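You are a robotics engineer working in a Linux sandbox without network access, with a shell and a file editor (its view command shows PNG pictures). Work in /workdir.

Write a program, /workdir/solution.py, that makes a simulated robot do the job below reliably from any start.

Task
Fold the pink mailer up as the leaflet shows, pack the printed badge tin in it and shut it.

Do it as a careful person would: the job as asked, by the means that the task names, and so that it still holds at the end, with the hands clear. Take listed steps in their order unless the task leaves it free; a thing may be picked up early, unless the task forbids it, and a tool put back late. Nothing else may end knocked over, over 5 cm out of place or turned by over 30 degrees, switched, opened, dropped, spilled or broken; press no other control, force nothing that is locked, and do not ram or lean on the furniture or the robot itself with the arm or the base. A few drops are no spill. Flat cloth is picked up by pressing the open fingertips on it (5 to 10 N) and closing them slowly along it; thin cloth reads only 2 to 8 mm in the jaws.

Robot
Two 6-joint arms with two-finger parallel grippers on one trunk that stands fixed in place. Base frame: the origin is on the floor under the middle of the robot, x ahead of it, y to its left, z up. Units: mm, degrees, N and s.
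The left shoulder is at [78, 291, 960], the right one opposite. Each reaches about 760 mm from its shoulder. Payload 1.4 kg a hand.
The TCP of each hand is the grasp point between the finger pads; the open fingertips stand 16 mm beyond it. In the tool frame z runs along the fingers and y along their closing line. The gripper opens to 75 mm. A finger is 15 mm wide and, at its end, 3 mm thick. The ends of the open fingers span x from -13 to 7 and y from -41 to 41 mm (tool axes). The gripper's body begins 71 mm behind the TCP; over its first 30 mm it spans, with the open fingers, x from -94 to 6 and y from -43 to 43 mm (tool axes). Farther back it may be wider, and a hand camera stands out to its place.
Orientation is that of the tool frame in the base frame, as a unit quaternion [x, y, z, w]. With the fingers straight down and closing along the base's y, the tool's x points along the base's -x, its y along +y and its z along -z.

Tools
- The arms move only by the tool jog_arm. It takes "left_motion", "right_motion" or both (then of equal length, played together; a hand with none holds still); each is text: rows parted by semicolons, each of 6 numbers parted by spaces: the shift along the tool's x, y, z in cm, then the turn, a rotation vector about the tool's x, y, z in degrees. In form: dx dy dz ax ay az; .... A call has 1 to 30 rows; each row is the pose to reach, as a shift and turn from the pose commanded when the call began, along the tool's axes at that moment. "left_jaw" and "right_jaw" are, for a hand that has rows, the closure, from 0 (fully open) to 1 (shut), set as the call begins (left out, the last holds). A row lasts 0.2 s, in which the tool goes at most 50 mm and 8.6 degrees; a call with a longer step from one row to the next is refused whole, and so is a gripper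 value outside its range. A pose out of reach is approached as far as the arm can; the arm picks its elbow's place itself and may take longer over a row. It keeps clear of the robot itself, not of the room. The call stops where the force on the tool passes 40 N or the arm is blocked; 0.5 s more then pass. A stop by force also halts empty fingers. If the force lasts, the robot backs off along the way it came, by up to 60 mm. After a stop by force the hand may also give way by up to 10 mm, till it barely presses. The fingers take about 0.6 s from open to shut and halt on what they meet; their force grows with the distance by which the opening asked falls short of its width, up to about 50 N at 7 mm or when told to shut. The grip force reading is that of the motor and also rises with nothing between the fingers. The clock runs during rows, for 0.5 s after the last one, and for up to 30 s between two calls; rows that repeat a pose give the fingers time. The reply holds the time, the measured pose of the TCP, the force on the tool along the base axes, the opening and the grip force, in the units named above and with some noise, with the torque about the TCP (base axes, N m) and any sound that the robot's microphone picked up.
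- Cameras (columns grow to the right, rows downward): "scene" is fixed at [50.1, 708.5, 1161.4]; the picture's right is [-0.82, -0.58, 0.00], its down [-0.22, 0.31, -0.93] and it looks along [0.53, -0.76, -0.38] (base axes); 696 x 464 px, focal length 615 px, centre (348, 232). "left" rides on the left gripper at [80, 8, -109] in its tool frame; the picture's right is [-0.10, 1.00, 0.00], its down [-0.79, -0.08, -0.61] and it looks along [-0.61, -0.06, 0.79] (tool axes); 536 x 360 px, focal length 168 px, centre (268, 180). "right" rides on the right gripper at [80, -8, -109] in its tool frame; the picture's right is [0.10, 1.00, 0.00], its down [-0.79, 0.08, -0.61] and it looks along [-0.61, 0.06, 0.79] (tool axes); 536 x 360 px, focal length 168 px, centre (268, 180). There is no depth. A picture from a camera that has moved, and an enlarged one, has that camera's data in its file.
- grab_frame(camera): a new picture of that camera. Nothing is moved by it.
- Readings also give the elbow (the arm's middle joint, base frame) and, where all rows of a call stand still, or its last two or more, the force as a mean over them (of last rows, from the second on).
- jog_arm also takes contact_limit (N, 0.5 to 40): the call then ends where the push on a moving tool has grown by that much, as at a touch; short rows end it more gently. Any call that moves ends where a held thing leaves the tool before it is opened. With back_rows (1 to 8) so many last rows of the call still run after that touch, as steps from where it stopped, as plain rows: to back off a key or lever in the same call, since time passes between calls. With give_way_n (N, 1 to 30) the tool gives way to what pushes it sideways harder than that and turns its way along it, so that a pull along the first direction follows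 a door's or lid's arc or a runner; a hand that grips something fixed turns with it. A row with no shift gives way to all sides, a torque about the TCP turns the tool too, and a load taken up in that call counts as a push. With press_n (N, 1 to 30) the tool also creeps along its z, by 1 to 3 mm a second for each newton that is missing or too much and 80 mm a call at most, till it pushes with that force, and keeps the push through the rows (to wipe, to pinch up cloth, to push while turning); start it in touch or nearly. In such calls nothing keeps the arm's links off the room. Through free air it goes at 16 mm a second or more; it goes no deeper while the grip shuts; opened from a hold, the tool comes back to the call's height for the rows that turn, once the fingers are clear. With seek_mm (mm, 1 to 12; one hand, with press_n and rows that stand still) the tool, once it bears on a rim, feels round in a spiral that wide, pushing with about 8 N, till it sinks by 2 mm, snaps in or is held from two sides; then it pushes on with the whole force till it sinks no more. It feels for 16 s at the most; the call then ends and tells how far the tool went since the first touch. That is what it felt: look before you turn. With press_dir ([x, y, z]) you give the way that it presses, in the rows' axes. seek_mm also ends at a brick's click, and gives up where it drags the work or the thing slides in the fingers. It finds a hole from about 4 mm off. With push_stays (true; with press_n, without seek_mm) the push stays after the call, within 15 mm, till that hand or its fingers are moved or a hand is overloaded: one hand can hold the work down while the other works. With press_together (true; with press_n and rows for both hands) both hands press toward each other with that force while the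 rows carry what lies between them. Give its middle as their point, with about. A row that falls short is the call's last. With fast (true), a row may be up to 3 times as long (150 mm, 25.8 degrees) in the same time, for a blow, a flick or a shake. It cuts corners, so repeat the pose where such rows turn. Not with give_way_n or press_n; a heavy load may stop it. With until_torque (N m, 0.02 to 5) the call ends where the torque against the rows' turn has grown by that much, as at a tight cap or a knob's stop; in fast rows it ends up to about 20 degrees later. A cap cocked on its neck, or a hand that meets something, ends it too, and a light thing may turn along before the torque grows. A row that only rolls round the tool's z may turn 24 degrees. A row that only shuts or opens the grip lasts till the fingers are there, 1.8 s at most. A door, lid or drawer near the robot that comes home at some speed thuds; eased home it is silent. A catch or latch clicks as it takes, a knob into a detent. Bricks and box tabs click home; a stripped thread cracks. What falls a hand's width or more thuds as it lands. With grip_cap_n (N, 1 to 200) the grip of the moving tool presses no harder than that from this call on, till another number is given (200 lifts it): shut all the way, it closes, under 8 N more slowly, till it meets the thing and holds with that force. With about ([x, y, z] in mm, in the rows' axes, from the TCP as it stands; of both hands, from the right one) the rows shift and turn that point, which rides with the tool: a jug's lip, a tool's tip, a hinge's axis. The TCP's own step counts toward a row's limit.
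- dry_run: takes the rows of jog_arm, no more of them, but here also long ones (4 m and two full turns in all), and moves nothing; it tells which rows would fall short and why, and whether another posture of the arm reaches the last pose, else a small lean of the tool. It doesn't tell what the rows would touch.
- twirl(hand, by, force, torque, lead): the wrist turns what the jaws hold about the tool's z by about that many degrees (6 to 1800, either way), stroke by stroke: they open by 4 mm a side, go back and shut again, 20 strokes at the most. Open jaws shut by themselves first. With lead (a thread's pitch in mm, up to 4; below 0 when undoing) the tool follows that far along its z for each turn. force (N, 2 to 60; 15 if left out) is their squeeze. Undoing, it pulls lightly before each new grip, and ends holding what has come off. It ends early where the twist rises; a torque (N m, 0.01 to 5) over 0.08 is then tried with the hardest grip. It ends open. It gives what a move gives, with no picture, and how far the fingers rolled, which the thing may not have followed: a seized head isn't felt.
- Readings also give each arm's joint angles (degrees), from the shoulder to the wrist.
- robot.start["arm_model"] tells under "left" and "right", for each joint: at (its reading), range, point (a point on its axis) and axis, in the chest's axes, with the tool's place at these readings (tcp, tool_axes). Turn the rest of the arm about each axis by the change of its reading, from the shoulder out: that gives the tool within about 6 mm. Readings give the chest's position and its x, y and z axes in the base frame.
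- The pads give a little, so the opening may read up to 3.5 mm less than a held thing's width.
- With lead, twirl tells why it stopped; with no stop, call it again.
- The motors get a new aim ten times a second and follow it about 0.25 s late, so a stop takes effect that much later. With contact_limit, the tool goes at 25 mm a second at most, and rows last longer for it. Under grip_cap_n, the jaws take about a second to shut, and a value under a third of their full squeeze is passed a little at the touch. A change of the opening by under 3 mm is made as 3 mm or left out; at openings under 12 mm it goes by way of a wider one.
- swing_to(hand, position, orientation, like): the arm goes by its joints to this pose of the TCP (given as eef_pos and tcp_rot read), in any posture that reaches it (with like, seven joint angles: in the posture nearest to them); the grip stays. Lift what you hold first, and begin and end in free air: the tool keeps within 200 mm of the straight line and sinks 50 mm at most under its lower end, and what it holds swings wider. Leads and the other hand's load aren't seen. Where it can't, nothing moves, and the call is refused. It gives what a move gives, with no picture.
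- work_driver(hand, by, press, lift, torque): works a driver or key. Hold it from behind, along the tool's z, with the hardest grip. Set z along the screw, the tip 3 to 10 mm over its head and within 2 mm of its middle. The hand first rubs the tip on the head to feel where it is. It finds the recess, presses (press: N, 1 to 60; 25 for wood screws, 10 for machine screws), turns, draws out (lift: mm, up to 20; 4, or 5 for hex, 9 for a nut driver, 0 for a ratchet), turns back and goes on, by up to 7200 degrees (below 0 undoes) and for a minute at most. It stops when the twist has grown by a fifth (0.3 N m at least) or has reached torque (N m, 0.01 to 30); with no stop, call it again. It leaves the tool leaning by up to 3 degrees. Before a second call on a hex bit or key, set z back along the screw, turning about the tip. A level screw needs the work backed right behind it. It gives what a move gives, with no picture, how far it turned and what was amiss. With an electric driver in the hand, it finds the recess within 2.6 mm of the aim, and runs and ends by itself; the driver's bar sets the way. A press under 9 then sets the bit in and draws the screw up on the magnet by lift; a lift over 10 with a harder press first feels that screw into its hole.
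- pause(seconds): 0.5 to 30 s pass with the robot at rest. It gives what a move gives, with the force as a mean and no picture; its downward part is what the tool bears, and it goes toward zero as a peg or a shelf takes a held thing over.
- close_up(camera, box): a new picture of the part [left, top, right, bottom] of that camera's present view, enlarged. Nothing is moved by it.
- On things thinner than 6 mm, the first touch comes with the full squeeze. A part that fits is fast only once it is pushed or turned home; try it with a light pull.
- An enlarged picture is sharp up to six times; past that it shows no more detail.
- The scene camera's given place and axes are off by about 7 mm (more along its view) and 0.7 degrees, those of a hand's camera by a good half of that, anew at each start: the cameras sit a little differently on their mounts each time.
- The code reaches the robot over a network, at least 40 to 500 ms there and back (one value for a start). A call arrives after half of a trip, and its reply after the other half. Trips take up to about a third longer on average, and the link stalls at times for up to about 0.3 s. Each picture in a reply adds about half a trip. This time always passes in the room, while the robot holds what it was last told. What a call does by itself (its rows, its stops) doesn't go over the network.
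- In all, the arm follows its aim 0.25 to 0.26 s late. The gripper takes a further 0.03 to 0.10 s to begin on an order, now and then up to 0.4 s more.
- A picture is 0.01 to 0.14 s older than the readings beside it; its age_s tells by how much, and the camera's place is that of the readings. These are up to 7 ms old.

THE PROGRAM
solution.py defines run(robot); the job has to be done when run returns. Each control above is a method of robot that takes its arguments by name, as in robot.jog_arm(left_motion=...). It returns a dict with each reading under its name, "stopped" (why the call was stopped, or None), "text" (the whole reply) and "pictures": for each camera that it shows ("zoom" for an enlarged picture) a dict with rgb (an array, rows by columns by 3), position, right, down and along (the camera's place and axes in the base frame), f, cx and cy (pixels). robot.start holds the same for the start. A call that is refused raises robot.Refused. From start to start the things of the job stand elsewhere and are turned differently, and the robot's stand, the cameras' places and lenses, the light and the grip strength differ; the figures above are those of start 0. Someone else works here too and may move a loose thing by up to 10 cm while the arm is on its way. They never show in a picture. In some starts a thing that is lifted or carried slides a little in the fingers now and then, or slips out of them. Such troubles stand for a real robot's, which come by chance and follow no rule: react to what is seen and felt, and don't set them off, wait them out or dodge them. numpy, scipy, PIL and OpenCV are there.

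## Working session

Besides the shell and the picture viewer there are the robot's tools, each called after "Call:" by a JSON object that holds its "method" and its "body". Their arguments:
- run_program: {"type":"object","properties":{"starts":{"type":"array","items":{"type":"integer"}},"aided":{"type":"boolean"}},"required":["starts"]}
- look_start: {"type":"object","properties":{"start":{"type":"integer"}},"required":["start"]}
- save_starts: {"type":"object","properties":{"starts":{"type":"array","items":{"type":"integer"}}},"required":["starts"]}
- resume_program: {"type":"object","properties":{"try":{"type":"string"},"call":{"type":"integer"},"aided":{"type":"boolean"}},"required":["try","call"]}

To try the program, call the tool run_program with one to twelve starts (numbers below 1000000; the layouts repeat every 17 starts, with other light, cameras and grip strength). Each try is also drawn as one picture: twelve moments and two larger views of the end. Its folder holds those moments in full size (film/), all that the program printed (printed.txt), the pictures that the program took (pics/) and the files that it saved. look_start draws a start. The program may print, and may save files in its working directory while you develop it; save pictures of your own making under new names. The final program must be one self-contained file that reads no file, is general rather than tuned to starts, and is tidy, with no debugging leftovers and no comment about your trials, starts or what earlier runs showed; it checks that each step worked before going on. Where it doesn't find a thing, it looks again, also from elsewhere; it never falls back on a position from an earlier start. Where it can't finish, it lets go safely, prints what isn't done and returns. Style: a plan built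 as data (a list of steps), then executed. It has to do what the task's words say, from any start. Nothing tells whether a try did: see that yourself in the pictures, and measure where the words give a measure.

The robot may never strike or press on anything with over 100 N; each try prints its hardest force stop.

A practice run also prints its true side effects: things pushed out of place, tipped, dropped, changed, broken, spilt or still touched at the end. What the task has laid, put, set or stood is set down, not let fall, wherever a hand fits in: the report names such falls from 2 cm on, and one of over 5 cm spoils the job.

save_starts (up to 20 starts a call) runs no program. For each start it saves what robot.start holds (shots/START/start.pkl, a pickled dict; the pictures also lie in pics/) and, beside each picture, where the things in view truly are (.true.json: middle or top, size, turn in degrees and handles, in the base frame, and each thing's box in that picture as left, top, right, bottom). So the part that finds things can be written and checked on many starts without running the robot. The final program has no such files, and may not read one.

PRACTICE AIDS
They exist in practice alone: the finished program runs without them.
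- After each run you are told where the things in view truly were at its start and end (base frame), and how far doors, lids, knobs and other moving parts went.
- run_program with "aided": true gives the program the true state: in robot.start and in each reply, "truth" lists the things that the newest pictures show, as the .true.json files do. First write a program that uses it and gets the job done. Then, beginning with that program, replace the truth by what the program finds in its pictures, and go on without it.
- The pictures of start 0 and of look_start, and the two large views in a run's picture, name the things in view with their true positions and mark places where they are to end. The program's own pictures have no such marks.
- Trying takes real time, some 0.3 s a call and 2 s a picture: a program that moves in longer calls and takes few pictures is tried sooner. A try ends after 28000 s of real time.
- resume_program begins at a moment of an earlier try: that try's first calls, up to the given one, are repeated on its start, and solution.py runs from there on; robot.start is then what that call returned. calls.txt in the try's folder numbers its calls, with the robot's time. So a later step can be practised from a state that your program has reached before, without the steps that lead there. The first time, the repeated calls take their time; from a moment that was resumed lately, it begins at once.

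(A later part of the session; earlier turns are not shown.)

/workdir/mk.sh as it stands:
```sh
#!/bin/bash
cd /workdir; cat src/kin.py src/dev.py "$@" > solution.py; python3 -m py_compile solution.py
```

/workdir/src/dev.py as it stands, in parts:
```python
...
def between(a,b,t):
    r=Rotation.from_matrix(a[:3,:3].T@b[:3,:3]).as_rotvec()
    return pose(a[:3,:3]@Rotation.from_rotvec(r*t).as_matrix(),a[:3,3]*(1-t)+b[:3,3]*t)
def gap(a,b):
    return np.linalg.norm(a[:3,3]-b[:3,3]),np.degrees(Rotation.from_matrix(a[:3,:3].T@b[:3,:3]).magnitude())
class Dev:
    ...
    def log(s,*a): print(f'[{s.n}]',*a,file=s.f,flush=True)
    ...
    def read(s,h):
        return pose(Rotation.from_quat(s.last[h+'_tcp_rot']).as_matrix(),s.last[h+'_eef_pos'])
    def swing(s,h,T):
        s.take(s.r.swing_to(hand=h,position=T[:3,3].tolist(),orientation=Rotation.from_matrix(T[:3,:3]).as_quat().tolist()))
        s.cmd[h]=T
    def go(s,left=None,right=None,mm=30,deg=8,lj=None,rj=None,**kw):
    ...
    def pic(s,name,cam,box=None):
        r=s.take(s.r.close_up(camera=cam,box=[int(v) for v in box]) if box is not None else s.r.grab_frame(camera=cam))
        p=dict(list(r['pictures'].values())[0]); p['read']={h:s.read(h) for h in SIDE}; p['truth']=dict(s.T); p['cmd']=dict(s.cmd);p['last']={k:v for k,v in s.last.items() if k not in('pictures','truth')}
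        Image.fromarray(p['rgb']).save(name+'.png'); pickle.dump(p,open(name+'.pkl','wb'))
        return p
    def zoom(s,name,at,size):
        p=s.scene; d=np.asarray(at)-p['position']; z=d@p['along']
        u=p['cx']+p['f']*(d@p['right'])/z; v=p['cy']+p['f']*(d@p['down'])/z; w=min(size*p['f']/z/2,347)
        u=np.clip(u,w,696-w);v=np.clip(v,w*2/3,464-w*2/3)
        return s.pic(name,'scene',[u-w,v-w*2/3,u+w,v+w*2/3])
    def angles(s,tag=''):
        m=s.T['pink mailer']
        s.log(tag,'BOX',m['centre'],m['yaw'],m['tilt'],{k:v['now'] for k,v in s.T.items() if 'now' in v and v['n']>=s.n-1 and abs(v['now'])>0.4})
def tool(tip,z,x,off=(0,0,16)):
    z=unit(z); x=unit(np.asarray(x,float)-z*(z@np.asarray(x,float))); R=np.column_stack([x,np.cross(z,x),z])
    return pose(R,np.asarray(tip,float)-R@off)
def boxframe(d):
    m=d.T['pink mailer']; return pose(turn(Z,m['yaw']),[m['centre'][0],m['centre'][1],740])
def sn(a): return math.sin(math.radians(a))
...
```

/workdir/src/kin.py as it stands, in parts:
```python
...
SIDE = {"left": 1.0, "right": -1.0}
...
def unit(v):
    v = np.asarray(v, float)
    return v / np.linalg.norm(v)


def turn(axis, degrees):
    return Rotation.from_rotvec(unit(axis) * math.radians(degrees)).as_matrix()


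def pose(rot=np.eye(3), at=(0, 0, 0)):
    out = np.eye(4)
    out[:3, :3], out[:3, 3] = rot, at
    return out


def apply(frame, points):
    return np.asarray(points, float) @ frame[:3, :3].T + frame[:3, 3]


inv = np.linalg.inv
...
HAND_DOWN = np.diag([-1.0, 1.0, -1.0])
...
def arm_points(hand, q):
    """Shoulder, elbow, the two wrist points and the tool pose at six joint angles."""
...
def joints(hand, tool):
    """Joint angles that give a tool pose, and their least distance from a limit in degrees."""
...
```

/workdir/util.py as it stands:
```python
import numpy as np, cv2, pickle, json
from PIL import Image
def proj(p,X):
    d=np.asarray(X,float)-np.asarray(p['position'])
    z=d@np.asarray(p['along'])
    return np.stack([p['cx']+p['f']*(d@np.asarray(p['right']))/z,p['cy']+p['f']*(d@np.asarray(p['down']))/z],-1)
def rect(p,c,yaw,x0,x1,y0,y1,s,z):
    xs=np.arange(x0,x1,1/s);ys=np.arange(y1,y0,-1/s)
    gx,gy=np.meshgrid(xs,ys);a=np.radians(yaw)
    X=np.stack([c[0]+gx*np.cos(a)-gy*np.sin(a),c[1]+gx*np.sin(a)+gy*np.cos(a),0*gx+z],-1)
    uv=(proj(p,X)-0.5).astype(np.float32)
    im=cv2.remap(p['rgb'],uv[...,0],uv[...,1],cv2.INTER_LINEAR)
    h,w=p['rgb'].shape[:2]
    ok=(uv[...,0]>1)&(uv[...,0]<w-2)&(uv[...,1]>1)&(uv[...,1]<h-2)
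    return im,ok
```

View /workdir/tmp/a.png

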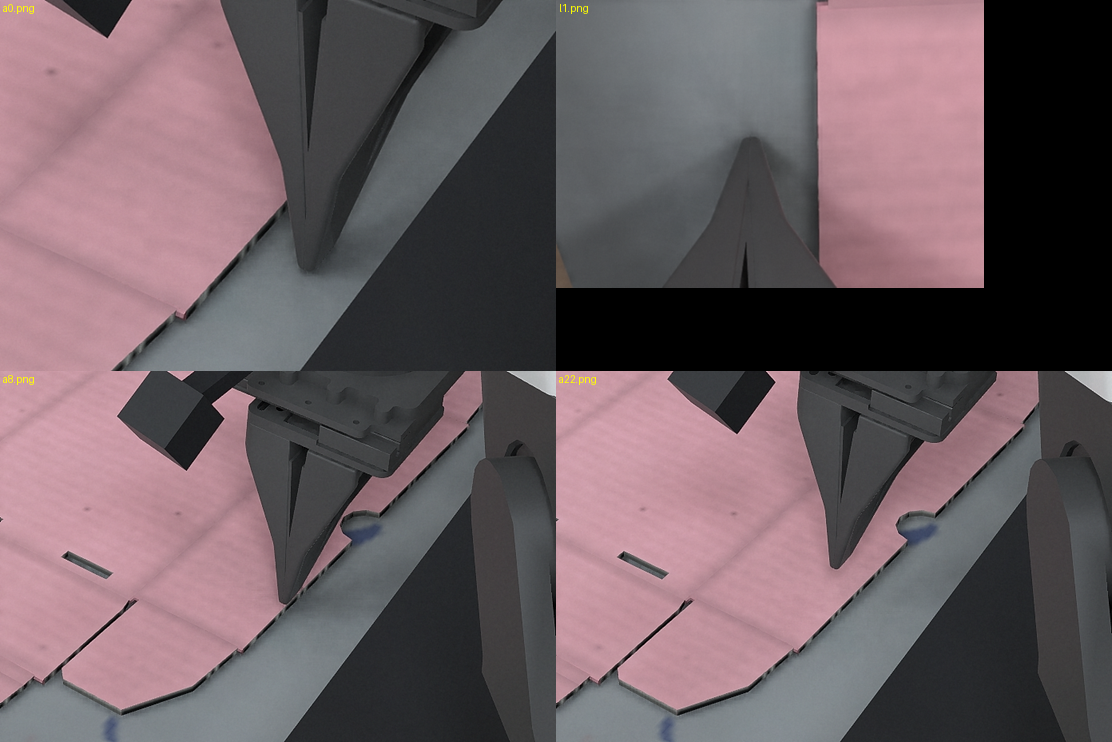

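```bash
cd /workdir; python3 - <<'E'
from util import *
from scipy.optimize import least_squares
from scipy.spatial import cKDTree
im=np.array(Image.open('tmp/rect.png')).astype(float)
red=(im[...,0]-im[...,1])
m=(cv2.GaussianBlur(red,(0,0),0.8)>28).astype(np.uint8)
cs,h=cv2.findContours(m,cv2.RETR_CCOMP,cv2.CHAIN_APPROX_NONE)
i=np.argmax([cv2.contourArea(c) for c in cs])
C=[cs[i][:,0].astype(float)]+[c[:,0].astype(float) for k,c in enumerate(cs) if h[0][k][3]==i and cv2.contourArea(c)>300]
def tf(p,P):
    Q=(P-[741.5,902])*[1,-1]/3.06
    H=np.array([[1,p[0],p[1]],[p[2],1,0],[p[3]*1e-4,0,1]])
    Q=np.c_[Q,np.ones(len(Q))]@H.T; return Q[:,:2]/Q[:,2:]
A=np.vstack(C)
def res(p):
    Q=tf(p,A); return cKDTree(Q).query(Q*[-1,1])[0]
r=least_squares(res,[-.005,0,0,0],x_scale=[.01,1,.01,1],diff_step=None); print(r.x,np.mean(r.fun))
for c in C:
    Q=tf(r.x,c); ap=cv2.approxPolyDP(Q.astype(np.float32),0.55,True)[:,0]
    print([tuple(np.round(v.astype(float),1).tolist()) for v in ap if v[0]>-1])
E
cat > exp/e3.py <<'E'
def run(robot):
    d=Dev(robot); d.scene=robot.start['pictures']['scene']; B=boxframe(d)
    rng=np.random.default_rng(1)
    for h in SIDE:
        s=SIDE[h]; o='left' if s<0 else 'right'
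        d.swing(o,pose(HAND_DOWN,[300,-s*400,930]))
        d.swing(h,pose(HAND_DOWN,[330,s*80,900]))
        d.go(**{h[0]+'j':1})
        k=0
        while k<20:
            tip=[rng.uniform(280,440),30+s*rng.uniform(-60,180),740+rng.uniform(25,150)]
            z=turn(X,-s*rng.uniform(-10,50))@turn(Y,rng.uniform(-30,25))@-Z
            T=tool(tip,z,turn(Z,-s*rng.uniform(-50,140))@-X)
            if joints(h,T)[1]<8 or apply(T,[95,0,-100])[2]<790 or apply(T,[-94,0,-60])[2]<790 or apply(T,[95,0,-100])[0]<200 or apply(T,[-44,0,-160])[0]<240: continue
            if min(joints(h,between(d.cmd[h],T,t))[1] for t in np.linspace(0,1,10))<2: continue
            r=d.go(**{h:[T,T]})
            if 'reach' in r['text']:
                d.swing(h,pose(HAND_DOWN,[330,s*80,900])); continue
            d.pic(f'{h}{k:02d}',h); k+=1
        d.swing(h,pose(turn(Z,-s*45)@HAND_DOWN,[350,52,790]))
        d.pic(f'{h}_shut',h,[178,120,358,240])
        d.go(**{h:[d.cmd[h]]*5,h[0]+'j':0})
        d.pic(f'{h}_open',h,[178,120,358,240])
        d.go(**{h:pose(at=(0,0,100))@d.cmd[h]})
E
./mk.sh exp/e3.py
```

```text
[-0.00838915  0.40907788  0.00237867  0.04464948] 0.3901292048366458
[(0.7, -98.0), (4.7, -99.0), (9.9, -103.9), (11.3, -108.8), (89.7, -108.9), (91.0, -106.9), (117.4, -105.2), (142.8, -91.1), (142.8, -63.7), (139.2, -59.8), (90.9, -59.9), (89.9, -59.2), (89.9, -57.9), (93.2, -56.3), (99.4, -57.6), (146.7, -57.5), (147.0, -53.9), (148.0, -53.2), (153.2, -53.5), (204.7, -50.1), (205.0, -40.7), (207.9, -38.4), (207.9, -37.4), (206.3, -36.7), (206.4, -21.4), (207.7, -20.1), (205.1, -18.1), (205.1, 19.1), (208.0, 21.4), (206.4, 22.4), (206.3, 38.0), (207.9, 39.0), (204.9, 41.6), (204.5, 51.1), (147.7, 53.9), (147.1, 57.8), (143.5, 58.5), (99.4, 58.4), (94.2, 56.7), (89.9, 57.7), (89.9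, 59.3), (90.9, 60.3), (139.2, 60.8), (143.1, 64.7), (143.2, 91.8), (117.3, 106.4), (91.1, 107.7), (89.5, 110.3), (83.0, 110.3), (82.3, 110.9), (82.9, 113.2), (89.8, 114.5), (96.3, 117.8), (105.7, 126.0), (112.1, 133.9), (123.4, 152.8), (126.9, 160.7), (126.6, 198.2), (82.7, 213.8), (82.7, 219.7), (77.5, 221.0), (77.9, 246.8), (76.5, 253.4), (71.9, 260.5), (64.7, 265.4), (57.1, 267.1)]
[(85.7, -17.1), (89.6, -17.8), (89.4, -40.9), (88.5, -41.6), (84.5, -40.6), (84.7, -18.1)]
[]
[(85.8, 42.3), (88.7, 42.4), (89.7, 41.4), (89.6, 18.5), (88.3, 17.8), (84.7, 18.8), (84.8, 41.4)]
[]
```

Call:
{"method": "run_program", "body": {"starts": [10,27], "aided": true}}

```text
start 10: the program ran to its end; ended at 176 s after 96 calls; force stops 0; side effects: none; picture: runs/007_start10/film.png
truly, at the start (base frame, mm): pink mailer middle [350.0, 52.0, 741.0], turned -93.0 degrees; printed badge tin middle [387.0, -255.0, 752.0], turned 137.0 degrees; pink mailer inside top [354.0, 52.0, 743.0], turned -93.0 degrees; pink mailer front wall middle [267.0, 56.0, 741.0], turned to 0.0 degrees (shut 90.0, open 0.0); pink mailer right inner wall middle [341.0, -127.0, 741.0], turned to 0.0 degrees (shut 90.0, open 0.0); pink mailer left outer wall middle [356.0, 172.0, 741.0], turned to -0.0 degrees (shut 90.0, open 0.0); pink mailer left front ear middle [274.0, 171.0, 741.0], turned to -0.0 degrees (shut 90.0, open 0.0); pink mailer right wall top middle [343.0, -98.0, 741.0], turned to 0.0 degrees (shut 90.0, open 0.0); pink mailer back wall middle [433.0, 48.0, 741.0], turned to -0.0 degrees (shut 90.0, open 0.0); pink mailer left wall top middle [357.0, 202.0, 741.0], turned to 0.0 degrees (shut 90.0, open 0.0); pink mailer right outer wall middle [344.0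, -68.0, 741.0], turned to -0.0 degrees (shut 90.0, open 0.0); pink mailer left back ear middle [437.0, 163.0, 741.0], turned to 0.0 degrees (shut 90.0, open 0.0); pink mailer right front ear middle [263.0, -58.0, 741.0], turned to -0.0 degrees (shut 90.0, open 0.0); pink mailer left inner wall middle [359.0, 231.0, 741.0], turned to 0.0 degrees (shut 90.0, open 0.0); pink mailer right back ear middle [426.0, -66.0, 741.0], turned to 0.0 degrees (shut 90.0, open 0.0); pink mailer lid middle [514.0, 44.0, 741.0], turned to -0.0 degrees (shut 90.0, open 0.0)
truly, at the end (base frame, mm): pink mailer middle [350.0, 52.0, 741.0], turned -93.0 degrees; printed badge tin middle [387.0, -255.0, 752.0], turned 137.0 degrees; pink mailer inside top [354.0, 52.0, 743.0], turned -93.0 degrees; pink mailer back wall middle [433.0, 48.0, 741.0], turned to -0.0 degrees (shut 90.0, open 0.0); pink mailer front wall middle [267.0, 56.0, 741.0], turned to 0.0 degrees (shut 90.0, open 0.0); pink mailer right outer wall middle [344.0, -68.0, 741.0], turned to -0.0 degrees (shut 90.0, open 0.0); pink mailer left outer wall middle [356.0, 172.0, 741.0], turned to -0.0 degrees (shut 90.0, open 0.0); pink mailer right back ear middle [426.0, -66.0, 741.0], turned to 0.0 degrees (shut 90.0, open 0.0); pink mailer right front ear middle [263.0, -58.0, 741.0], turned to -0.0 degrees (shut 90.0, open 0.0); pink mailer right wall top middle [343.0, -98.0, 741.0], turned to 0.0 degrees (shut 90.0, open 0.0); pink mailer left back ear middle [437.0, 163.0, 741.0], turned to 0.0 degrees (shut 90.0, open 0.0); pink mailer left front ear middle [274.0, 171.0, 741.0], turned to -0.0 degrees (shut 90.0, open 0.0); pink mailer left wall top middle [357.0, 202.0, 741.0], turned to 0.0 degrees (shut 90.0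, open 0.0); pink mailer lid middle [514.0, 44.0, 741.0], turned to -0.0 degrees (shut 90.0, open 0.0); pink mailer right inner wall middle [341.0, -127.0, 741.0], turned to 0.0 degrees (shut 90.0, open 0.0); pink mailer left inner wall middle [359.0, 231.0, 741.0], turned to 0.0 degrees (shut 90.0, open 0.0)
truly, parts that move: pink mailer front wall turns from 90 (shut) to 0 (open) degrees: 0 at the start, 0 to 0 on the way, 0 at the end; pink mailer right inner wall turns from 90 (shut) to 0 (open) degrees: 0 at the start, 0 to 0 on the way, 0 at the end; pink mailer left outer wall turns from 90 (shut) to 0 (open) degrees: -0 at the start, -0 to -0 on the way, -0 at the end; pink mailer left front ear turns from 90 (shut) to 0 (open) degrees: -0 at the start, -0 to -0 on the way, -0 at the end; pink mailer right wall top turns from 90 (shut) to 0 (open) degrees: 0 at the start, 0 to 0 on the way, 0 at the end; pink mailer back wall turns from 90 (shut) to 0 (open) degrees: -0 at the start, -0 to -0 on the way, -0 at the end; pink mailer left wall top turns from 90 (shut) to 0 (open) degrees: 0 at the start, 0 to 0 on the way, 0 at the end; pink mailer right outer wall turns from 90 (shut) to 0 (open) degrees: -0 at the start, -0 to -0 on the way, -0 at the end

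start 27: the program ran to its end; ended at 137 s after 96 calls; force stops 0; side effects: none; picture: runs/007_start27/film.png
truly, at the start (base frame, mm): pink mailer middle [350.0, 52.0, 741.0], turned -93.0 degrees; printed badge tin middle [387.0, -255.0, 752.0], turned 137.0 degrees; pink mailer inside top [354.0, 52.0, 743.0], turned -93.0 degrees; pink mailer right inner wall middle [341.0, -127.0, 741.0], turned to 0.0 degrees (shut 90.0, open 0.0); pink mailer left front ear middle [274.0, 171.0, 741.0], turned to -0.0 degrees (shut 90.0, open 0.0); pink mailer left outer wall middle [356.0, 172.0, 741.0], turned to -0.0 degrees (shut 90.0, open 0.0); pink mailer front wall middle [267.0, 56.0, 741.0], turned to 0.0 degrees (shut 90.0, open 0.0); pink mailer right wall top middle [343.0, -98.0, 741.0], turned to 0.0 degrees (shut 90.0, open 0.0); pink mailer left wall top middle [357.0, 202.0, 741.0], turned to 0.0 degrees (shut 90.0, open 0.0); pink mailer right outer wall middle [344.0, -68.0, 741.0], turned to -0.0 degrees (shut 90.0, open 0.0); pink mailer left inner wall middle [359.0, 231.0, 741.0], turned to 0.0 degrees (shut 90.0, open 0.0); pink mailer left back ear middle [437.0, 163.0, 741.0], turned to 0.0 degrees (shut 90.0, open 0.0); pink mailer right back ear middle [426.0, -66.0, 741.0], turned to 0.0 degrees (shut 90.0, open 0.0); pink mailer back wall middle [433.0, 48.0, 741.0], turned to -0.0 degrees (shut 90.0, open 0.0); pink mailer right front ear middle [263.0, -58.0, 741.0], turned to -0.0 degrees (shut 90.0, open 0.0); pink mailer right lid wing middle [511.0, -57.0, 741.0], turned to 0.0 degrees (shut 90.0, open 0.0)
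truly, at the end (base frame, mm): pink mailer middle [350.0, 52.0, 741.0], turned -93.0 degrees; printed badge tin middle [387.0, -255.0, 752.0], turned 137.0 degrees; pink mailer inside top [354.0, 52.0, 743.0], turned -93.0 degrees; pink mailer back wall middle [433.0, 48.0, 741.0], turned to -0.0 degrees (shut 90.0, open 0.0); pink mailer front wall middle [267.0, 56.0, 741.0], turned to 0.0 degrees (shut 90.0, open 0.0); pink mailer right outer wall middle [344.0, -68.0, 741.0], turned to -0.0 degrees (shut 90.0, open 0.0); pink mailer left outer wall middle [356.0, 172.0, 741.0], turned to -0.0 degrees (shut 90.0, open 0.0); pink mailer right back ear middle [426.0, -66.0, 741.0], turned to 0.0 degrees (shut 90.0, open 0.0); pink mailer right front ear middle [263.0, -58.0, 741.0], turned to -0.0 degrees (shut 90.0, open 0.0); pink mailer right wall top middle [343.0, -98.0, 741.0], turned to 0.0 degrees (shut 90.0, open 0.0); pink mailer left back ear middle [437.0, 163.0, 741.0], turned to 0.0 degrees (shut 90.0, open 0.0); pink mailer left front ear middle [274.0, 171.0, 741.0], turned to -0.0 degrees (shut 90.0, open 0.0); pink mailer left wall top middle [357.0, 202.0, 741.0], turned to 0.0 degrees (shut 90.0, open 0.0); pink mailer lid middle [514.0, 44.0, 741.0], turned to -0.0 degrees (shut 90.0, open 0.0); pink mailer right inner wall middle [341.0, -127.0, 741.0], turned to 0.0 degrees (shut 90.0, open 0.0); pink mailer left inner wall middle [359.0, 231.0, 741.0], turned to 0.0 degrees (shut 90.0, open 0.0)
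truly, parts that move: pink mailer right inner wall turns from 90 (shut) to 0 (open) degrees: 0 at the start, 0 to 0 on the way, 0 at the end; pink mailer left front ear turns from 90 (shut) to 0 (open) degrees: -0 at the start, -0 to -0 on the way, -0 at the end; pink mailer left outer wall turns from 90 (shut) to 0 (open) degrees: -0 at the start, -0 to -0 on the way, -0 at the end; pink mailer front wall turns from 90 (shut) to 0 (open) degrees: 0 at the start, 0 to 0 on the way, 0 at the end; pink mailer right wall top turns from 90 (shut) to 0 (open) degrees: 0 at the start, 0 to 0 on the way, 0 at the end; pink mailer left wall top turns from 90 (shut) to 0 (open) degrees: 0 at the start, 0 to 0 on the way, 0 at the end; pink mailer right outer wall turns from 90 (shut) to 0 (open) degrees: -0 at the start, -0 to -0 on the way, -0 at the end; pink mailer left inner wall turns from 90 (shut) to 0 (open) degrees: 0 at the start, 0 to 0 on the way, 0 at the end
```

```bash
cd /workdir; ls runs; cat runs/00[78]*/log.txt
```

```text
002_start14
003_start9
004_start9
005_start10
006_start10
007_start10
007_start27
```

```bash
cd /workdir; cat > src/box.py <<'E'


# The mailer's own frame: origin on the table under the middle of its floor, x to its right, y toward the lid.
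BOARD = 2.8


def both_halves(half):
    return half + [(-x, y) for x, y in reversed(half) if x]


def die_cut():
    """Panels of the flat blank: name -> (parent, point on the crease, way out from the crease, outline)."""
    ear = [(91, 60.1), (139.2, 60.3), (143, 64.2), (143, 91.5), (117.4, 105.8), (91, 107.3)]
    wing = [(82.9, 112.6), (89.8, 114.2), (96.3, 117.5), (105.7, 125.7), (112.1, 133.6), (123.4, 152.5),
            (126.7, 160), (126.7, 197.9), (82.9, 213.4)]
    inner = [(153.3, 53.6), (204.8, 50.6), (204.8, 41.2), (207.8, 38.7), (207.8, 20.9), (204.8, 18.5)]
    outer = [(93.2, 56.5), (99.4, 58), (147.1, 58)]
    panels = {
        "floor": (None, (0, 0), (0, 0), both_halves([(93.2, -56.5), (93.2, 56.5)])),
        "front": ("floor", (0, -56.5), (0, -1), both_halves(
            [(0, -98.3), (4.7, -99.3), (9.6, -104), (10.9, -109.3), (91, -109.3), (91, -56.5)])),
        "back": ("floor", (0, 56.5), (0, 1), both_halves([(91, 56.5), (91, 109.4)])),
        "lid": ("back", (0, 109.4), (0, 1), both_halves([(82.9, 109.4), (82.9, 219.9)])),
        "tuck": ("lid", (0, 219.1), (0, 1), both_halves(
            [(77.8, 219.9), (77.8, 246.4), (76.5, 253), (71.9, 260.1), (64.7, 265), (57.1, 266.8)])),
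    }
    for side, s in (("left", -1), ("right", 1)):
        for name, parent, crease, outline in (
                ("front ear", "front", 90.0, [(x, -y) for x, y in ear]),
                ("back ear", "back", 90.0, ear),
                ("wing", "lid", 81.9, wing),
                ("outer", "floor", 93.2, outer + [(x, -y) for x, y in reversed(outer)]),
                ("top", side + " outer", 146.3, [(147.1, 53.6), (153.3, 53.6), (153.3, -53.6), (147.1, -53.6)]),
                ("inner", side + " top", 153.3, inner + [(x, -y) for x, y in reversed(inner)])):
            panels[f"{side} {name}"] = (parent, (s * crease, 0), (s, 0), [(s * x, y) for x, y in outline])
    for name, (parent, crease, way, outline) in panels.items():
        outline = np.array(outline, float)
        if cv2.contourArea(outline.astype(np.float32), True) < 0:
            outline = outline[::-1]
        panels[name] = (parent, np.array([*crease, BOARD / 2]), np.array([*way, 0.0]), outline)
    return panels


PANELS = die_cut()
SLOTS = [np.array([(84.7, 18), (89.6, 18), (89.6, 41.6), (84.7, 41.6)]) * (sx, sy) for sx in (-1, 1) for sy in (-1, 1)]


def panel_frames(angles):
    """For each panel, the move that takes it from the flat blank to its place at these crease angles."""
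    frames = {"floor": np.eye(4)}
    for name, (parent, crease, way, _) in PANELS.items():
        if parent:
            rot = turn((way[1], -way[0], 0), angles.get(name, 0.0))
            frames[name] = frames[parent] @ pose(rot, crease - rot @ crease)
    return frames
E
cat > calib1.py <<'E'
exec(open('src/kin.py').read()+open('src/box.py').read()+open('src/dev.py').read())
import glob,sys
from scipy.optimize import least_squares
from scipy.ndimage import map_coordinates, gaussian_filter
def rim():
    P=[];N=[]
    for n,(_,_,_,o) in PANELS.items():
        for a,b in zip(o,np.roll(o,-1,0)):
            L=np.linalg.norm(b-a);k=int(L/4)
            nn=np.array([(b-a)[1],-(b-a)[0]])/L
            for t in (np.arange(k)+.5)/max(k,1):
                p=a+(b-a)*t
                if any(cv2.pointPolygonTest(q[3].astype(np.float32),tuple(p+nn*dd),False)>=0 for q in PANELS.values() for dd in (1,6)): continue
                P.append([*p,BOARD]);N.append([*nn,0])
    return np.array(P),np.array(N)
RP,RN=rim()
def campose(p): return pose(Rotation.from_matrix(np.column_stack([p['right'],p['down'],p['along']])).as_matrix(),p['position'])
def prj(p,C,P):
    q=apply(inv(C),P); return q[:,:2]/q[:,2:]*p['f']+[p['cx']-.5,p['cy']-.5],q[:,2]
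def exp6(v): return pose(Rotation.from_rotvec(v[3:],degrees=True).as_matrix(),v[:3])
def log6(T): return np.r_[T[:3,3],Rotation.from_matrix(T[:3,:3]).as_rotvec(degrees=True)]
def fitcam(p,B):
    im=p['rgb'].astype(float); F=gaussian_filter(im[...,0]-im[...,1],0.7); G=im.mean(2)
    C=inv(B)@campose(p);h,w=F.shape
    for reach in (25,20,12,8,5,3,2,2):
        uv,z=prj(p,C,RP); t=prj(p,C,RP+np.cross(Z,RN))[0]-uv; n=np.c_[t[:,1],-t[:,0]]; n/=np.linalg.norm(n,axis=1)[:,None]
        n*=np.sign(((prj(p,C,RP+RN)[0]-uv)*n).sum(1))[:,None]
        s=np.arange(-reach,reach+.1,.5); S=uv[:,None]+n[:,None]*s[None,:,None]
        pr=map_coordinates(F,[S[...,1],S[...,0]],order=1,mode='nearest')
        g=pr[:,:-2]-pr[:,2:]; k=g.argmax(1); 
        W=np.clip(g-0.4*g.max(1)[:,None],0,None)*(abs(np.arange(g.shape[1])-k[:,None])<4); off=(W*s[1:-1]).sum(1)/(W.sum(1)+1e-9)
        ok=(g.max(1)>8)&(z>20)&(uv>3).all(1)&(uv<[w-4,h-4]).all(1)
        tg=uv+n*off[:,None]
        r=least_squares(lambda v:np.r_[((prj(p,C@exp6(v),RP[ok])[0]-tg[ok])*n[ok]).sum(1),v*.05],np.zeros(6),loss='cauchy',f_scale=reach/6)
        C=C@exp6(r.x)
    return B@C,np.median(abs(r.fun)),(abs(r.fun)<.7).sum()
if __name__=='__main__':
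  out={}
  for run in sys.argv[1:]:
    for f in sorted(glob.glob(run+'/*[0-9].pkl')):
        p=pickle.load(open(f,'rb')); B=pose(turn(Z,-92.9),[350.1,52,740]); h='left' if 'left' in f else 'right'
        C,e,n=fitcam(p,B); T=C@inv(campose(p))@p['read'][h]
        out[f]=(h,C,campose(p),p['read'][h],p['cmd'][h],p['last'],e,n)
        if f[-6]=='0' and f[-5] in '0123': print(f[-12:],round(e,2),n,apply(T,[0,0,16])-apply(p['read'][h],[0,0,16]),log6(inv(p['read'][h])@T)[3:])
  pickle.dump(out,open('tmp/cal.pkl','wb'))
E
python3 calib1.py runs/007_start10 runs/007_start27
```

```text
0/left00.pkl 0.09 286 [ 0.7  4.  -2.2] [-0.6 -0.2 -0.4]
0/left01.pkl 0.11 311 [1.7 4.5 0.8] [-0.4 -0.8 -1.3]
0/left02.pkl 0.13 187 [ 4.5 -1.9  1.8] [-1.1  0.7 -1.4]
0/left03.pkl 0.1 279 [ 2.5 -1.6  4.5] [-1.1  0.7 -1.2]
/right00.pkl 0.09 230 [-0.6 -2.2  3.8] [1.9 1.6 2.2]
/right01.pkl 0.11 263 [  1.1 -14.8  -9. ] [-1.5  1.9  1.8]
/right02.pkl 0.09 190 [  7.2 -17.6  -7.8] [-2.2  0.5  1.9]
/right03.pkl 0.1 296 [  1.4 -13.6   0.1] [-2.1  0.3  0.8]
7/left00.pkl 0.1 301 [-4.7 -0.1 -0.3] [-0.3 -0.4 -0.2]
7/left01.pkl 0.11 315 [-4.1 -0.3  0.9] [-0.  -1.  -0.9]
7/left02.pkl 0.14 191 [0.4 1.7 1.7] [-0.7  0.3 -1. ]
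7/left03.pkl 0.1 280 [-1.5  1.6  3.6] [-0.8  0.4 -0.9]
/right00.pkl 0.08 225 [-1.6 -0.3 -1.1] [1.7 1.9 1.9]
/right01.pkl 0.13 253 [ -0.  -10.8 -11.8] [-1.7  2.1  1.4]
/right02.pkl 0.06 185 [  3.5 -13.3 -11.9] [-2.4  0.9  1.6]
/right03.pkl 0.12 289 [ -2.2 -12.   -4.6] [-2.3  0.6  0.6]
```

```bash
cd /workdir; cat >> src/kin.py <<'E'


def jacobian(hand, q, point):
    """How a point on the tool moves (mm) and the tool turns (rad) for a radian of each joint."""
    s = SIDE[hand]
    shoulder, elbow, wrist, hub, tool = arm_points(hand, q)
    across = turn(Z, -s * q[0])[:, 1]
    axes = np.array([-s * Z, across, across, across, s * np.cross(across, unit(wrist - hub)), -s * tool[:3, 2]])
    centres = np.array([(60, 300 * s, 960), shoulder, elbow, wrist, hub, hub])
    return np.vstack([np.cross(axes, point - centres).T, axes.T])
E
cat > calib2.py <<'E'
from calib1 import *
np.set_printoptions(precision=2)
D=pickle.load(open('tmp/cal.pkl','rb'))
def grav(h,q,com=(-40,0,-115)):
    T=arm_points(h,q)[-1]; return jacobian(h,q,apply(T,com))[:3].T@-Z/100
for run in ('start10','start27'):
  for h in SIDE:
    S=[v for k,v in D.items() if run in k and v[0]==h and v[7]>120]
    Q=[joints(h,v[3])[0] for v in S]; G=np.array([grav(h,q) for q in Q]); DQ=np.array([q-joints(h,v[4])[0] for q,v in zip(Q,S)])
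    TAU=np.array([jacobian(h,q,v[3][:3,3]).T@np.r_[np.array(v[5][h+'_wrist_force'])/1000,v[5][h+'_wrist_torque']] for q,v in zip(Q,S)])
    print(run,h,len(S),'Kp',np.array([np.polyfit(np.radians(DQ[:,j]),TAU[:,j],1)[0] for j in range(6)]),'dq',abs(DQ).mean(0),DQ.mean(0))
    SG=np.tanh(G*30); SG[:,0]=np.sign(DQ[:,0])
    def res(x):
        r=[]
        for i,v in enumerate(S):
            T=arm_points(h,Q[i]+x[:6]+x[6:12]*SG[i]+x[12:18]*G[i])[-1]
            Tm=exp6([x[24],x[25],0,0,0,0])@v[1]@exp6(x[18:24])@inv(v[2])@v[3]
            r+=list(log6(inv(T)@Tm)*[1,1,1,3,3,3])
        return np.r_[r,x[:6]*.3,x[6:12]*.3,x[12:18]*1,x[18:21]*.1,x[21:24],x[24:]]
    r=least_squares(res,np.zeros(26),loss='soft_l1');x=r.x
    print(' off',x[:6],'back',x[6:12],'flex',x[12:18],'cam',x[18:24],x[24:],'rms',np.sqrt((r.fun[:6*len(S)].reshape(-1,6)**2).mean(0)))
    if run=='start10' and h=='right':
        for i,v in enumerate(S): print(joints(h,v[1]@exp6(x[18:24])@inv(v[2])@v[3])[0]-Q[i],G[i][1:],DQ[i].round(1))
E
python3 calib2.py
```

```text
start10 left 20 Kp [  7.67 -14.25  77.41 -11.19  -0.63   4.43] dq [0.25 0.69 0.44 0.37 0.51 0.51] [ 0.01 -0.13  0.13  0.09  0.01  0.  ]
 off [ 0.22 -0.39  0.01 -1.38  0.43  1.31] back [ 0.14 -0.39  0.01  0.09  0.06  0.08] flex [-0.    0.14  0.19  0.09  0.43 -0.  ] cam [-3.13  0.6   1.97 -0.32 -0.17  0.11] [ 1.41 -1.17] rms [0.41 0.55 0.31 0.58 0.32 0.33]
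start10 right 20 Kp [  8.4    3.4   88.58 -40.4   -7.75   0.22] dq [0.24 0.81 0.58 0.52 0.54 0.35] [-0.02 -0.16  0.19 -0.02  0.1   0.01]
 off [ 0.02 -0.05 -0.06  2.16  0.23  0.96] back [ 0.18 -0.05 -0.06  0.14  0.13 -0.03] flex [-0.    0.01  0.15  0.37  0.17 -0.  ] cam [-3.6   0.59  4.56 -0.08  0.33  0.23] [-11.73   1.66] rms [0.45 0.3  0.37 0.49 0.22 0.25]
[-0.52  1.84 -3.1   4.21  0.26  0.12] [ 3.36  2.06  0.2   0.3  -0.02] [ 0.2 -0.6 -0.5  0.7  0.7 -0.3]
[-1.43  1.15 -1.97  3.78 -0.5   0.02] [3.79 2.58 0.86 0.07 0.02] [-0.2 -0.8 -0.2  0.2 -0.   0.4]
[-2.4   1.01 -1.78  4.26 -0.96 -1.1 ] [2.87 2.11 0.74 0.1  0.02] [-0.3  0.7 -0.4  0.   0.3  0.5]
[-1.13  1.35 -1.83  3.   -0.01 -0.35] [ 3.4   2.47  0.27 -0.03  0.01] [ 0.3 -1.   1.1 -0.6 -0.4 -0.4]
[-0.9   2.16 -2.67  2.98  0.28 -0.2 ] [ 3.16  2.27 -0.05  0.11 -0.01] [ 0.2  0.9 -0.5 -0.4  0.4 -0.4]
[-1.11  2.24 -4.37  4.62  0.7  -0.06] [ 4.18  1.96 -0.28  0.24 -0.01] [-0.2 -1.3  1.1 -1.1  0.8 -0.2]
[-1.32  1.18 -2.15  3.99 -0.54  0.06] [ 3.46  2.14  0.89  0.12 -0.03] [-0.3  0.9 -0.4  0.2 -0.5 -0.3]
[-1.52  1.54 -2.35  3.59 -0.09 -0.38] [ 3.23  2.1   0.32  0.08 -0.01] [-0.4  0.5  0.6 -0.5 -0.7  0.3]
[-1.34  1.7  -2.75  3.74  0.65 -0.2 ] [ 4.26  2.43 -0.02  0.15 -0.01] [-0.  -0.9  0.9 -0.5  0.5  0.3]
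[-0.93  2.42 -2.52  3.28  0.11 -0.3 ] [ 2.52  2.28  0.24  0.25 -0.01] [ 0.5  0.6 -0.5  0.4  0.6  0.3]
[-1.99  0.77 -0.96  3.12 -0.36 -0.85] [3.53 2.39 0.45 0.02 0.01] [-0.2 -0.8  0.6  0.5 -0.5  0.4]
[-0.97  1.84 -2.98  4.59  0.36 -0.35] [ 3.94  2.55  0.32  0.23 -0.01] [ 0.2  0.9 -0.3  0.5  0.7 -0.3]
[-1.44  1.42 -1.93  3.   -0.67 -0.52] [ 2.88  2.14  0.62 -0.01 -0.02] [ 0.3  0.7 -0.3  0.5 -0.4  0.6]
[-1.31  1.37 -2.42  4.46 -0.42 -0.53] [ 2.95  2.14  0.69  0.22 -0.03] [ 0.2 -0.8 -0.1  1.1  0.6 -0.4]
[-0.88  2.27 -4.78  6.1   0.61  0.1 ] [ 4.86  2.54  0.3   0.36 -0.03] [-0.3 -1.2  1.3 -1.2  0.8  0.6]
[-1.61  1.28 -2.52  4.84 -0.33 -0.66] [ 3.04  1.98  0.59  0.26 -0.03] [-0.2  1.1 -0.4 -0.1 -0.7 -0.1]
[-0.78  1.81 -3.27  3.71  0.13  0.01] [ 4.32  2.38  0.05 -0.01 -0.  ] [ 0.1 -0.9  0.8 -0.7 -0.4 -0.3]
[-0.77  1.71 -3.19  4.76  0.47 -0.19] [3.56 2.01 0.09 0.3  0.01] [ 0.2 -0.7  0.7 -0.4  0.5  0.2]
[-1.83  0.77 -1.24  2.18 -0.14 -0.95] [ 3.42  2.    0.21 -0.25  0.01] [-0.3 -0.7  0.7  0.3 -0.7 -0.4]
[-0.55  1.95 -2.54  3.4  -0.15  0.27] [ 2.88  2.15  0.66  0.2  -0.03] [ 0.2  0.4 -0.2  0.5  0.7 -0.4]
start27 left 20 Kp [ 14.67 -13.21 108.35 -73.61   1.92   6.84] dq [0.24 0.78 0.54 0.42 0.49 0.45] [ 0.01 -0.05  0.07  0.07  0.01  0.06]
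 off [ 0.27 -0.38  0.04 -1.35  0.44  1.19] back [ 0.15 -0.38  0.04  0.11  0.08  0.06] flex [0.   0.13 0.15 0.1  0.39 0.  ] cam [ 0.79  2.07  3.18 -0.03  0.16  0.19] [ 3.11 -0.38] rms [0.32 0.46 0.38 0.52 0.27 0.29]
start27 right 20 Kp [ 36.05   9.65  78.86 -30.69  -3.17   1.55] dq [0.25 0.74 0.45 0.43 0.54 0.37] [ 0.01 -0.07  0.06  0.08  0.15 -0.01]
 off [-0.05 -0.05 -0.02  2.13  0.22  0.65] back [ 0.17 -0.05 -0.02  0.11  0.16 -0.07] flex [ 0.    0.01  0.15  0.41  0.21 -0.01] cam [-3.04  1.54 -0.82 -0.32  0.13  0.12] [-8.76  1.63] rms [0.66 0.33 0.47 0.48 0.23 0.3 ]
```

```bash
cd /workdir; cat > calib2.py <<'E'
from calib1 import *
np.set_printoptions(precision=2)
D=pickle.load(open('tmp/cal.pkl','rb'))
def grav(h,q,com=(-40,0,-115)):
    T=arm_points(h,q)[-1]; return jacobian(h,q,apply(T,com))[:3].T@-Z/100
for run in ('start10','start27'):
  for h in SIDE:
    S=[v for k,v in D.items() if run in k and v[0]==h and v[7]>120]
    Q=[joints(h,v[3])[0] for v in S]; G=np.array([grav(h,q) for q in Q]); DQ=np.array([q-joints(h,v[4])[0] for q,v in zip(Q,S)])
    SG=np.sign(DQ); SG[:,1:3]=0; S2=np.tanh(G*30)
    def res(x):
        r=[]
        for i,v in enumerate(S):
            T=exp6(x[24:30])@arm_points(h,Q[i]+x[:6]+x[6:12]*SG[i]+x[12:18]*G[i]+np.r_[0,0,0,x[30:33]]*S2[i])[-1]
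            Tm=v[1]@exp6(x[18:24])@inv(v[2])@v[3]
            r+=list(log6(inv(T)@Tm)*[1,1,1,3,3,3])
        return np.r_[r,x[:6]*.1,x[6:12]*.3,x[12:18]*.3,x[18:21]*.05,x[21:24]*.3,x[24:27]*.02,x[27:30]*100,x[30:]*.3]
    r=least_squares(res,np.zeros(33));x=r.x
    print(run,h,' off',x[:6],'back',x[6:12],x[30:],'flex',x[12:18],'\n   cam',x[18:24],'base',x[24:27],'rms',np.sqrt((r.fun[:6*len(S)].reshape(-1,6)**2).mean(0)))
    if run=='start10' and h=='right':
      for i,v in enumerate(S[:8]):
        J=jacobian(h,Q[i],v[3][:3,3]); J[:3]/=1000
        print(J.T@np.r_[v[5][h+'_wrist_force'],v[5][h+'_wrist_torque']],DQ[i],v[5][h+'_wrist_torque'], np.delete(v[5][h+'_joint angles'],2)-Q[i])
E
python3 calib2.py
```

```text
start10 left  off [ 0.22 -0.82 -0.1  -1.16  0.45  1.28] back [0.16 0.   0.   0.02 0.05 0.04] [0.08 0.01 0.01] flex [-0.    0.16  0.12  0.21  0.41 -0.01] 
   cam [-2.98  0.44  2.09 -0.33 -0.19  0.13] base [-2.    1.62 -1.2 ] rms [0.38 0.56 0.29 0.52 0.34 0.28]
start10 right  off [ 0.16 -0.41  0.12  2.15  0.27  1.33] back [ 0.19  0.   -0.   -0.03  0.05  0.04] [ 0.14  0.11 -0.08] flex [ 0.    0.05  0.11  0.46  0.15 -0.02] 
   cam [-3.02  0.7   4.46 -0.06  0.19  0.43] base [12.76 -2.16 -0.43] rms [0.38 0.26 0.35 0.45 0.19 0.22]
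[ 0.21 -0.71 -0.36  0.06 -0.3   0.08] [ 0.23 -0.59 -0.52  0.7   0.68 -0.28] [-0.05, 0.02, 0.0] [ 0.06 -0.12  0.08 -0.16  0.04  0.02]
[-0.13 -1.29 -1.08 -0.47  0.03 -0.02] [-0.21 -0.84 -0.2   0.24 -0.03  0.45] [-0.03, 0.09, -0.03] [-0.06  0.04 -0.05  0.09 -0.03  0.03]
[-0.28 -0.08 -0.81 -0.38  0.14 -0.08] [-0.34  0.68 -0.44  0.04  0.28  0.53] [0.0, 0.0, 0.02] [ 0.05  0.02  0.1  -0.1  -0.02  0.06]
[-0.02  0.45  1.47  0.97 -0.09  0.16] [ 0.26 -1.02  1.06 -0.64 -0.43 -0.42] [0.06, 0.04, 0.03] [-0.    0.02  0.01 -0.02  0.01 -0.  ]
[ 0.06 -0.34 -1.25 -0.88 -0.08  0.01] [ 0.22  0.89 -0.51 -0.36  0.44 -0.43] [-0.01, -0.03, 0.01] [ 0.01 -0.04 -0.    0.   -0.02 -0.06]
[-0.33 -0.05 -0.05 -0.05  0.22 -0.1 ] [-0.24 -1.29  1.12 -1.07  0.8  -0.2 ] [-0.03, -0.07, 0.06] [ 0.04  0.01 -0.01  0.    0.02 -0.04]
[-0.33  0.98 -0.07  0.08  0.36 -0.1 ] [-0.34  0.87 -0.43  0.21 -0.55 -0.3 ] [-0.02, 0.03, 0.05] [ 0.01  0.07 -0.02  0.09 -0.   -0.08]
[-0.06  0.86  0.63  0.12  0.02 -0.  ] [-0.43  0.55  0.63 -0.49 -0.71  0.25] [0.06, 0.03, 0.0] [ 0.04  0.01 -0.   -0.09 -0.1   0.04]
start27 left  off [ 0.24 -0.71 -0.08 -1.18  0.46  1.18] back [ 0.16 -0.   -0.    0.02  0.06  0.04] [ 0.09  0.03 -0.02] flex [ 0.    0.14  0.11  0.21  0.3  -0.01] 
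   cam [ 0.81  1.89  3.36 -0.04  0.17  0.18] base [-3.85  0.58 -0.94] rms [0.25 0.49 0.36 0.45 0.26 0.25]
start27 right  off [ 0.1  -0.65  0.27  2.22  0.24  0.36] back [ 0.17 -0.    0.   -0.02  0.04  0.04] [ 0.13  0.14 -0.12] flex [ 0.    0.08  0.07  0.45  0.31 -0.05] 
   cam [-3.87  1.51 -0.75 -0.32  0.38 -0.21] base [ 9.95 -1.99 -1.19] rms [0.58 0.32 0.46 0.46 0.23 0.23]
```

```bash
cd /workdir; cat > calib3.py <<'E'
from calib1 import *
np.set_printoptions(precision=2)
D=pickle.load(open('tmp/cal.pkl','rb'))
def grav(h,q,com=(-40,0,-115)):
    T=arm_points(h,q)[-1]; return jacobian(h,q,apply(T,com))[:3].T@-Z/100
for run in ('start10','start27'):
  for h in SIDE:
    S=[v for k,v in D.items() if run in k and v[0]==h]
    Q=np.array([np.delete(v[5][h+'_joint angles'],2) for v in S])[1:]; G=np.array([grav(h,q) for q in Q]); QC=np.array([joints(h,v[4])[0] for v in S])[1:]
    V=QC-np.array([joints(h,between(a[4],b[4],.9))[0] for a,b in zip(S,S[1:])])
    print(run,h)
    for j in range(6):
        k=abs(V[:,j])>.15; s=np.sign(V[k,j]); A=np.c_[-s,-s*abs(G[k,j]),G[k,j]]
        x=np.linalg.lstsq(np.r_[A,np.diag([0,.1,.1])],np.r_[(Q-QC)[k,j],0,0,0])[0]; print(' ',j,x,np.std(A@x-(Q-QC)[k,j]).round(2),end='')
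    print()
E
python3 calib3.py
```

```text
start10 left
  0 [0.26 0.   0.  ] 0.13  1 [ 0.04  0.15 -0.04] 0.42  2 [-0.23  0.27  0.06] 0.25  3 [ 0.21  0.77 -0.18] 0.2  4 [0.41 0.38 0.57] 0.14  5 [ 0.51  0.61 -0.25] 0.17
start10 right
  0 [0.26 0.   0.  ] 0.1  1 [-0.65  0.41  0.03] 0.32  2 [0.22 0.17 0.11] 0.16  3 [ 0.59 -0.37  0.15] 0.35  4 [ 0.37  1.32 -0.26] 0.15  5 [ 0.35  0.71 -0.6 ] 0.12
start27 left
  0 [0.26 0.   0.  ] 0.11  1 [ 0.25  0.11 -0.02] 0.51  2 [0.27 0.12 0.05] 0.32  3 [ 0.56 -0.49 -0.23] 0.22  4 [0.35 0.68 0.56] 0.14  5 [ 0.47 -0.21 -0.8 ] 0.14
start27 right
  0 [0.26 0.   0.  ] 0.07  1 [-0.59  0.38  0.05] 0.29  2 [-0.09  0.24  0.03] 0.24  3 [ 0.42 -0.28  0.38] 0.3  4 [0.44 0.41 0.43] 0.19  5 [ 0.37 -0.19  0.19] 0.16
```

```bash
cd /workdir; cat > src/mot.py <<'E'
STIFF=np.array([80,80,80,10,10,10.])
FLEX=np.array([0,.11,.10,.33,.29,0]); PLAY=np.array([.17,0,0,0,.05,.04]); DROP=np.array([0,0,0,.11,.07,0])
def weight_arms(h,q):
    return jacobian(h,q,apply(arm_points(h,q)[-1],(-40,0,-115)))[:3].T@-Z/100
CAL={'left':([0.22,-0.82,-0.1,-1.16,0.45,1.28],[0,.16,.12,.21,.41,0],[-2,1.62,-1.2]),'right':([0.16,-0.41,0.12,2.15,0.27,1.33],[0,.05,.11,.46,.15,0],[12.76,-2.16,-.43])}
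class Mot(Dev):
    def __init__(s,robot):
        super().__init__(robot); s.scene=SCENE
        s.way={h:np.zeros(6) for h in SIDE}; s.push={h:np.zeros(3) for h in SIDE}; s.aim={h:s.true(h) for h in SIDE}; s.rec=[]
    def q(s,h): return joints(h,s.read(h))[0]
    def off(s,h,q,way):
        g=weight_arms(h,q); return CAL[h][0]+CAL[h][1]*g+DROP*np.tanh(g*30)-PLAY*way
    def true(s,h):
        q=s.q(h); return pose(at=CAL[h][2])@arm_points(h,q+s.off(h,q,s.way[h]))[-1]
    def mv(s,left=None,right=None,mm=25,deg=7,lj=None,rj=None,lf=None,rf=None,**kw):
        paths={h:([p] if isinstance(p,np.ndarray) else list(p)) for h,p in (('left',left),('right',right)) if p is not None}
        jaw={'left':lj,'right':rj}; F={'left':lf,'right':rf}
        for h in SIDE:
            if (jaw[h] is not None or F[h] is not None) and h not in paths: paths[h]=[s.aim[h]]*3
        n=max(map(len,paths.values()))
        for h in paths: paths[h]=[s.aim[h]]+paths[h]+[paths[h][-1]]*(n-len(paths[h]))
        rows={h:[] for h in paths}
        for i in range(n):
            k=max(1,max(int(np.ceil(max(np.divide(gap(p[i],p[i+1]),(mm,deg))))) for p in paths.values()))
            for h,p in paths.items(): rows[h]+=[between(p[i],p[i+1],(j+1)/k) for j in range(k)]
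        out={}
        for h in rows:
            q0=joints(h,pose(at=-np.array(CAL[h][2]))@s.aim[h])[0]; out[h]=[]; f0=s.push[h]; f1=f0 if F[h] is None else np.array(F[h],float); worst=99
            for i,T in enumerate(rows[h]):
                Tb=pose(at=-np.array(CAL[h][2]))@T
                q,m=joints(h,Tb); worst=min(worst,m); s.way[h]=np.clip(s.way[h]+(q-q0)/.08,-1,1); q0=q
                g=abs(weight_arms(h,q)); fr=np.array([.26,.22*g[1],.22*g[2],.45,.45,.42])
                f=f0+(f1-f0)*min(1,(i+1)/min(3,len(rows[h])))
                ff=np.degrees(jacobian(h,q,apply(Tb,[0,0,16]))[:3].T@f/1000/STIFF)
                qm=q-s.off(h,q,s.way[h]); qc=qm+fr*s.way[h]+ff
                out[h].append(arm_points(h,qc)[-1])
            if worst<3: s.log('MARGIN',h,worst,q)
            s.aim[h]=rows[h][-1]; s.push[h]=f1; s.rec.append([h,qm,qc,s.way[h].copy(),f1,mm])
        r=s.go(left=out.get('left'),right=out.get('right'),mm=49,deg=8.5,lj=lj,rj=rj,**kw)
        for rec in s.rec[-len(rows):]: rec+=[s.q(rec[0]),s.last[rec[0]+'_wrist_force'],s.n]
        pickle.dump(s.rec,open('rec.pkl','wb'))
        return r
    def tip(s,B,h,tag=''):
        a=apply(inv(B)@s.true(h),[0,0,16]);c=apply(inv(B)@s.aim[h],[0,0,16])
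        s.log(tag,h[0],'aim',c,'err',a-c,'F',B[:3,:3].T@s.last[h+'_wrist_force'],'gap',s.last[h+'_finger_gap'])
E
python3 - <<'E'
import pickle
p=pickle.load(open('/workdir/shots/10/start.pkl','rb'))['pictures']['scene']
open('/workdir/src/mot.py','a').write('SCENE={k:np.array(v) for k,v in '+repr({k:(v.tolist() if hasattr(v,'tolist') else v) for k,v in p.items() if k!='rgb'})+'.items()}\n')
E
cat > mk.sh <<'E'
#!/bin/bash
cd /workdir; cat src/kin.py src/box.py src/dev.py src/mot.py "$@" > solution.py; python3 -m py_compile solution.py
E
cat > exp/e4.py <<'E'
def run(robot):
    d=Mot(robot); B=pose(turn(Z,-92.9),[350.1,52,740]); W=lambda v:B[:3,:3]@v
    Rr=lambda p:B@tool(p,[-sn(10),0,-cs(10)],X)
    L=lambda p:B@tool(p,[sn(45),0,-cs(45)],-Y)
    d.mv(left=L([-155,-78,60]),right=Rr([40,-50,60]),lj=1,rj=0)
    for z in (12,6,3.5,2):
        d.mv(left=L([-155,-78,z]),right=Rr([40,-50,z+3]),mm=6); d.tip(B,'left');d.tip(B,'right')
    for f in (4,8,14):
        d.mv(rf=[0,0,-f]); d.tip(B,'right')
    d.zoom('a0',apply(B,[-150,-78,5]),120)
    d.mv(left=L([-155,-78,0]),mm=2); d.tip(B,'left')
    for x in (-150,-145,-140,-135,-130):
        d.mv(left=L([x,-78,0]),mm=2); d.tip(B,'left')
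    d.pic('l1','left',[218,130,318,197]);d.angles()
    for z in (4,8,15,22):
        d.mv(left=L([-130+z*.2,-78,z]),mm=2); d.tip(B,'left')
        d.pic(f'l2_{z}','left',[218,130,318,197]);d.angles()
    d.zoom('a1',apply(B,[-140,-78,15]),220);d.angles()
E
./mk.sh exp/e4.py
```

```text
(no output)
```

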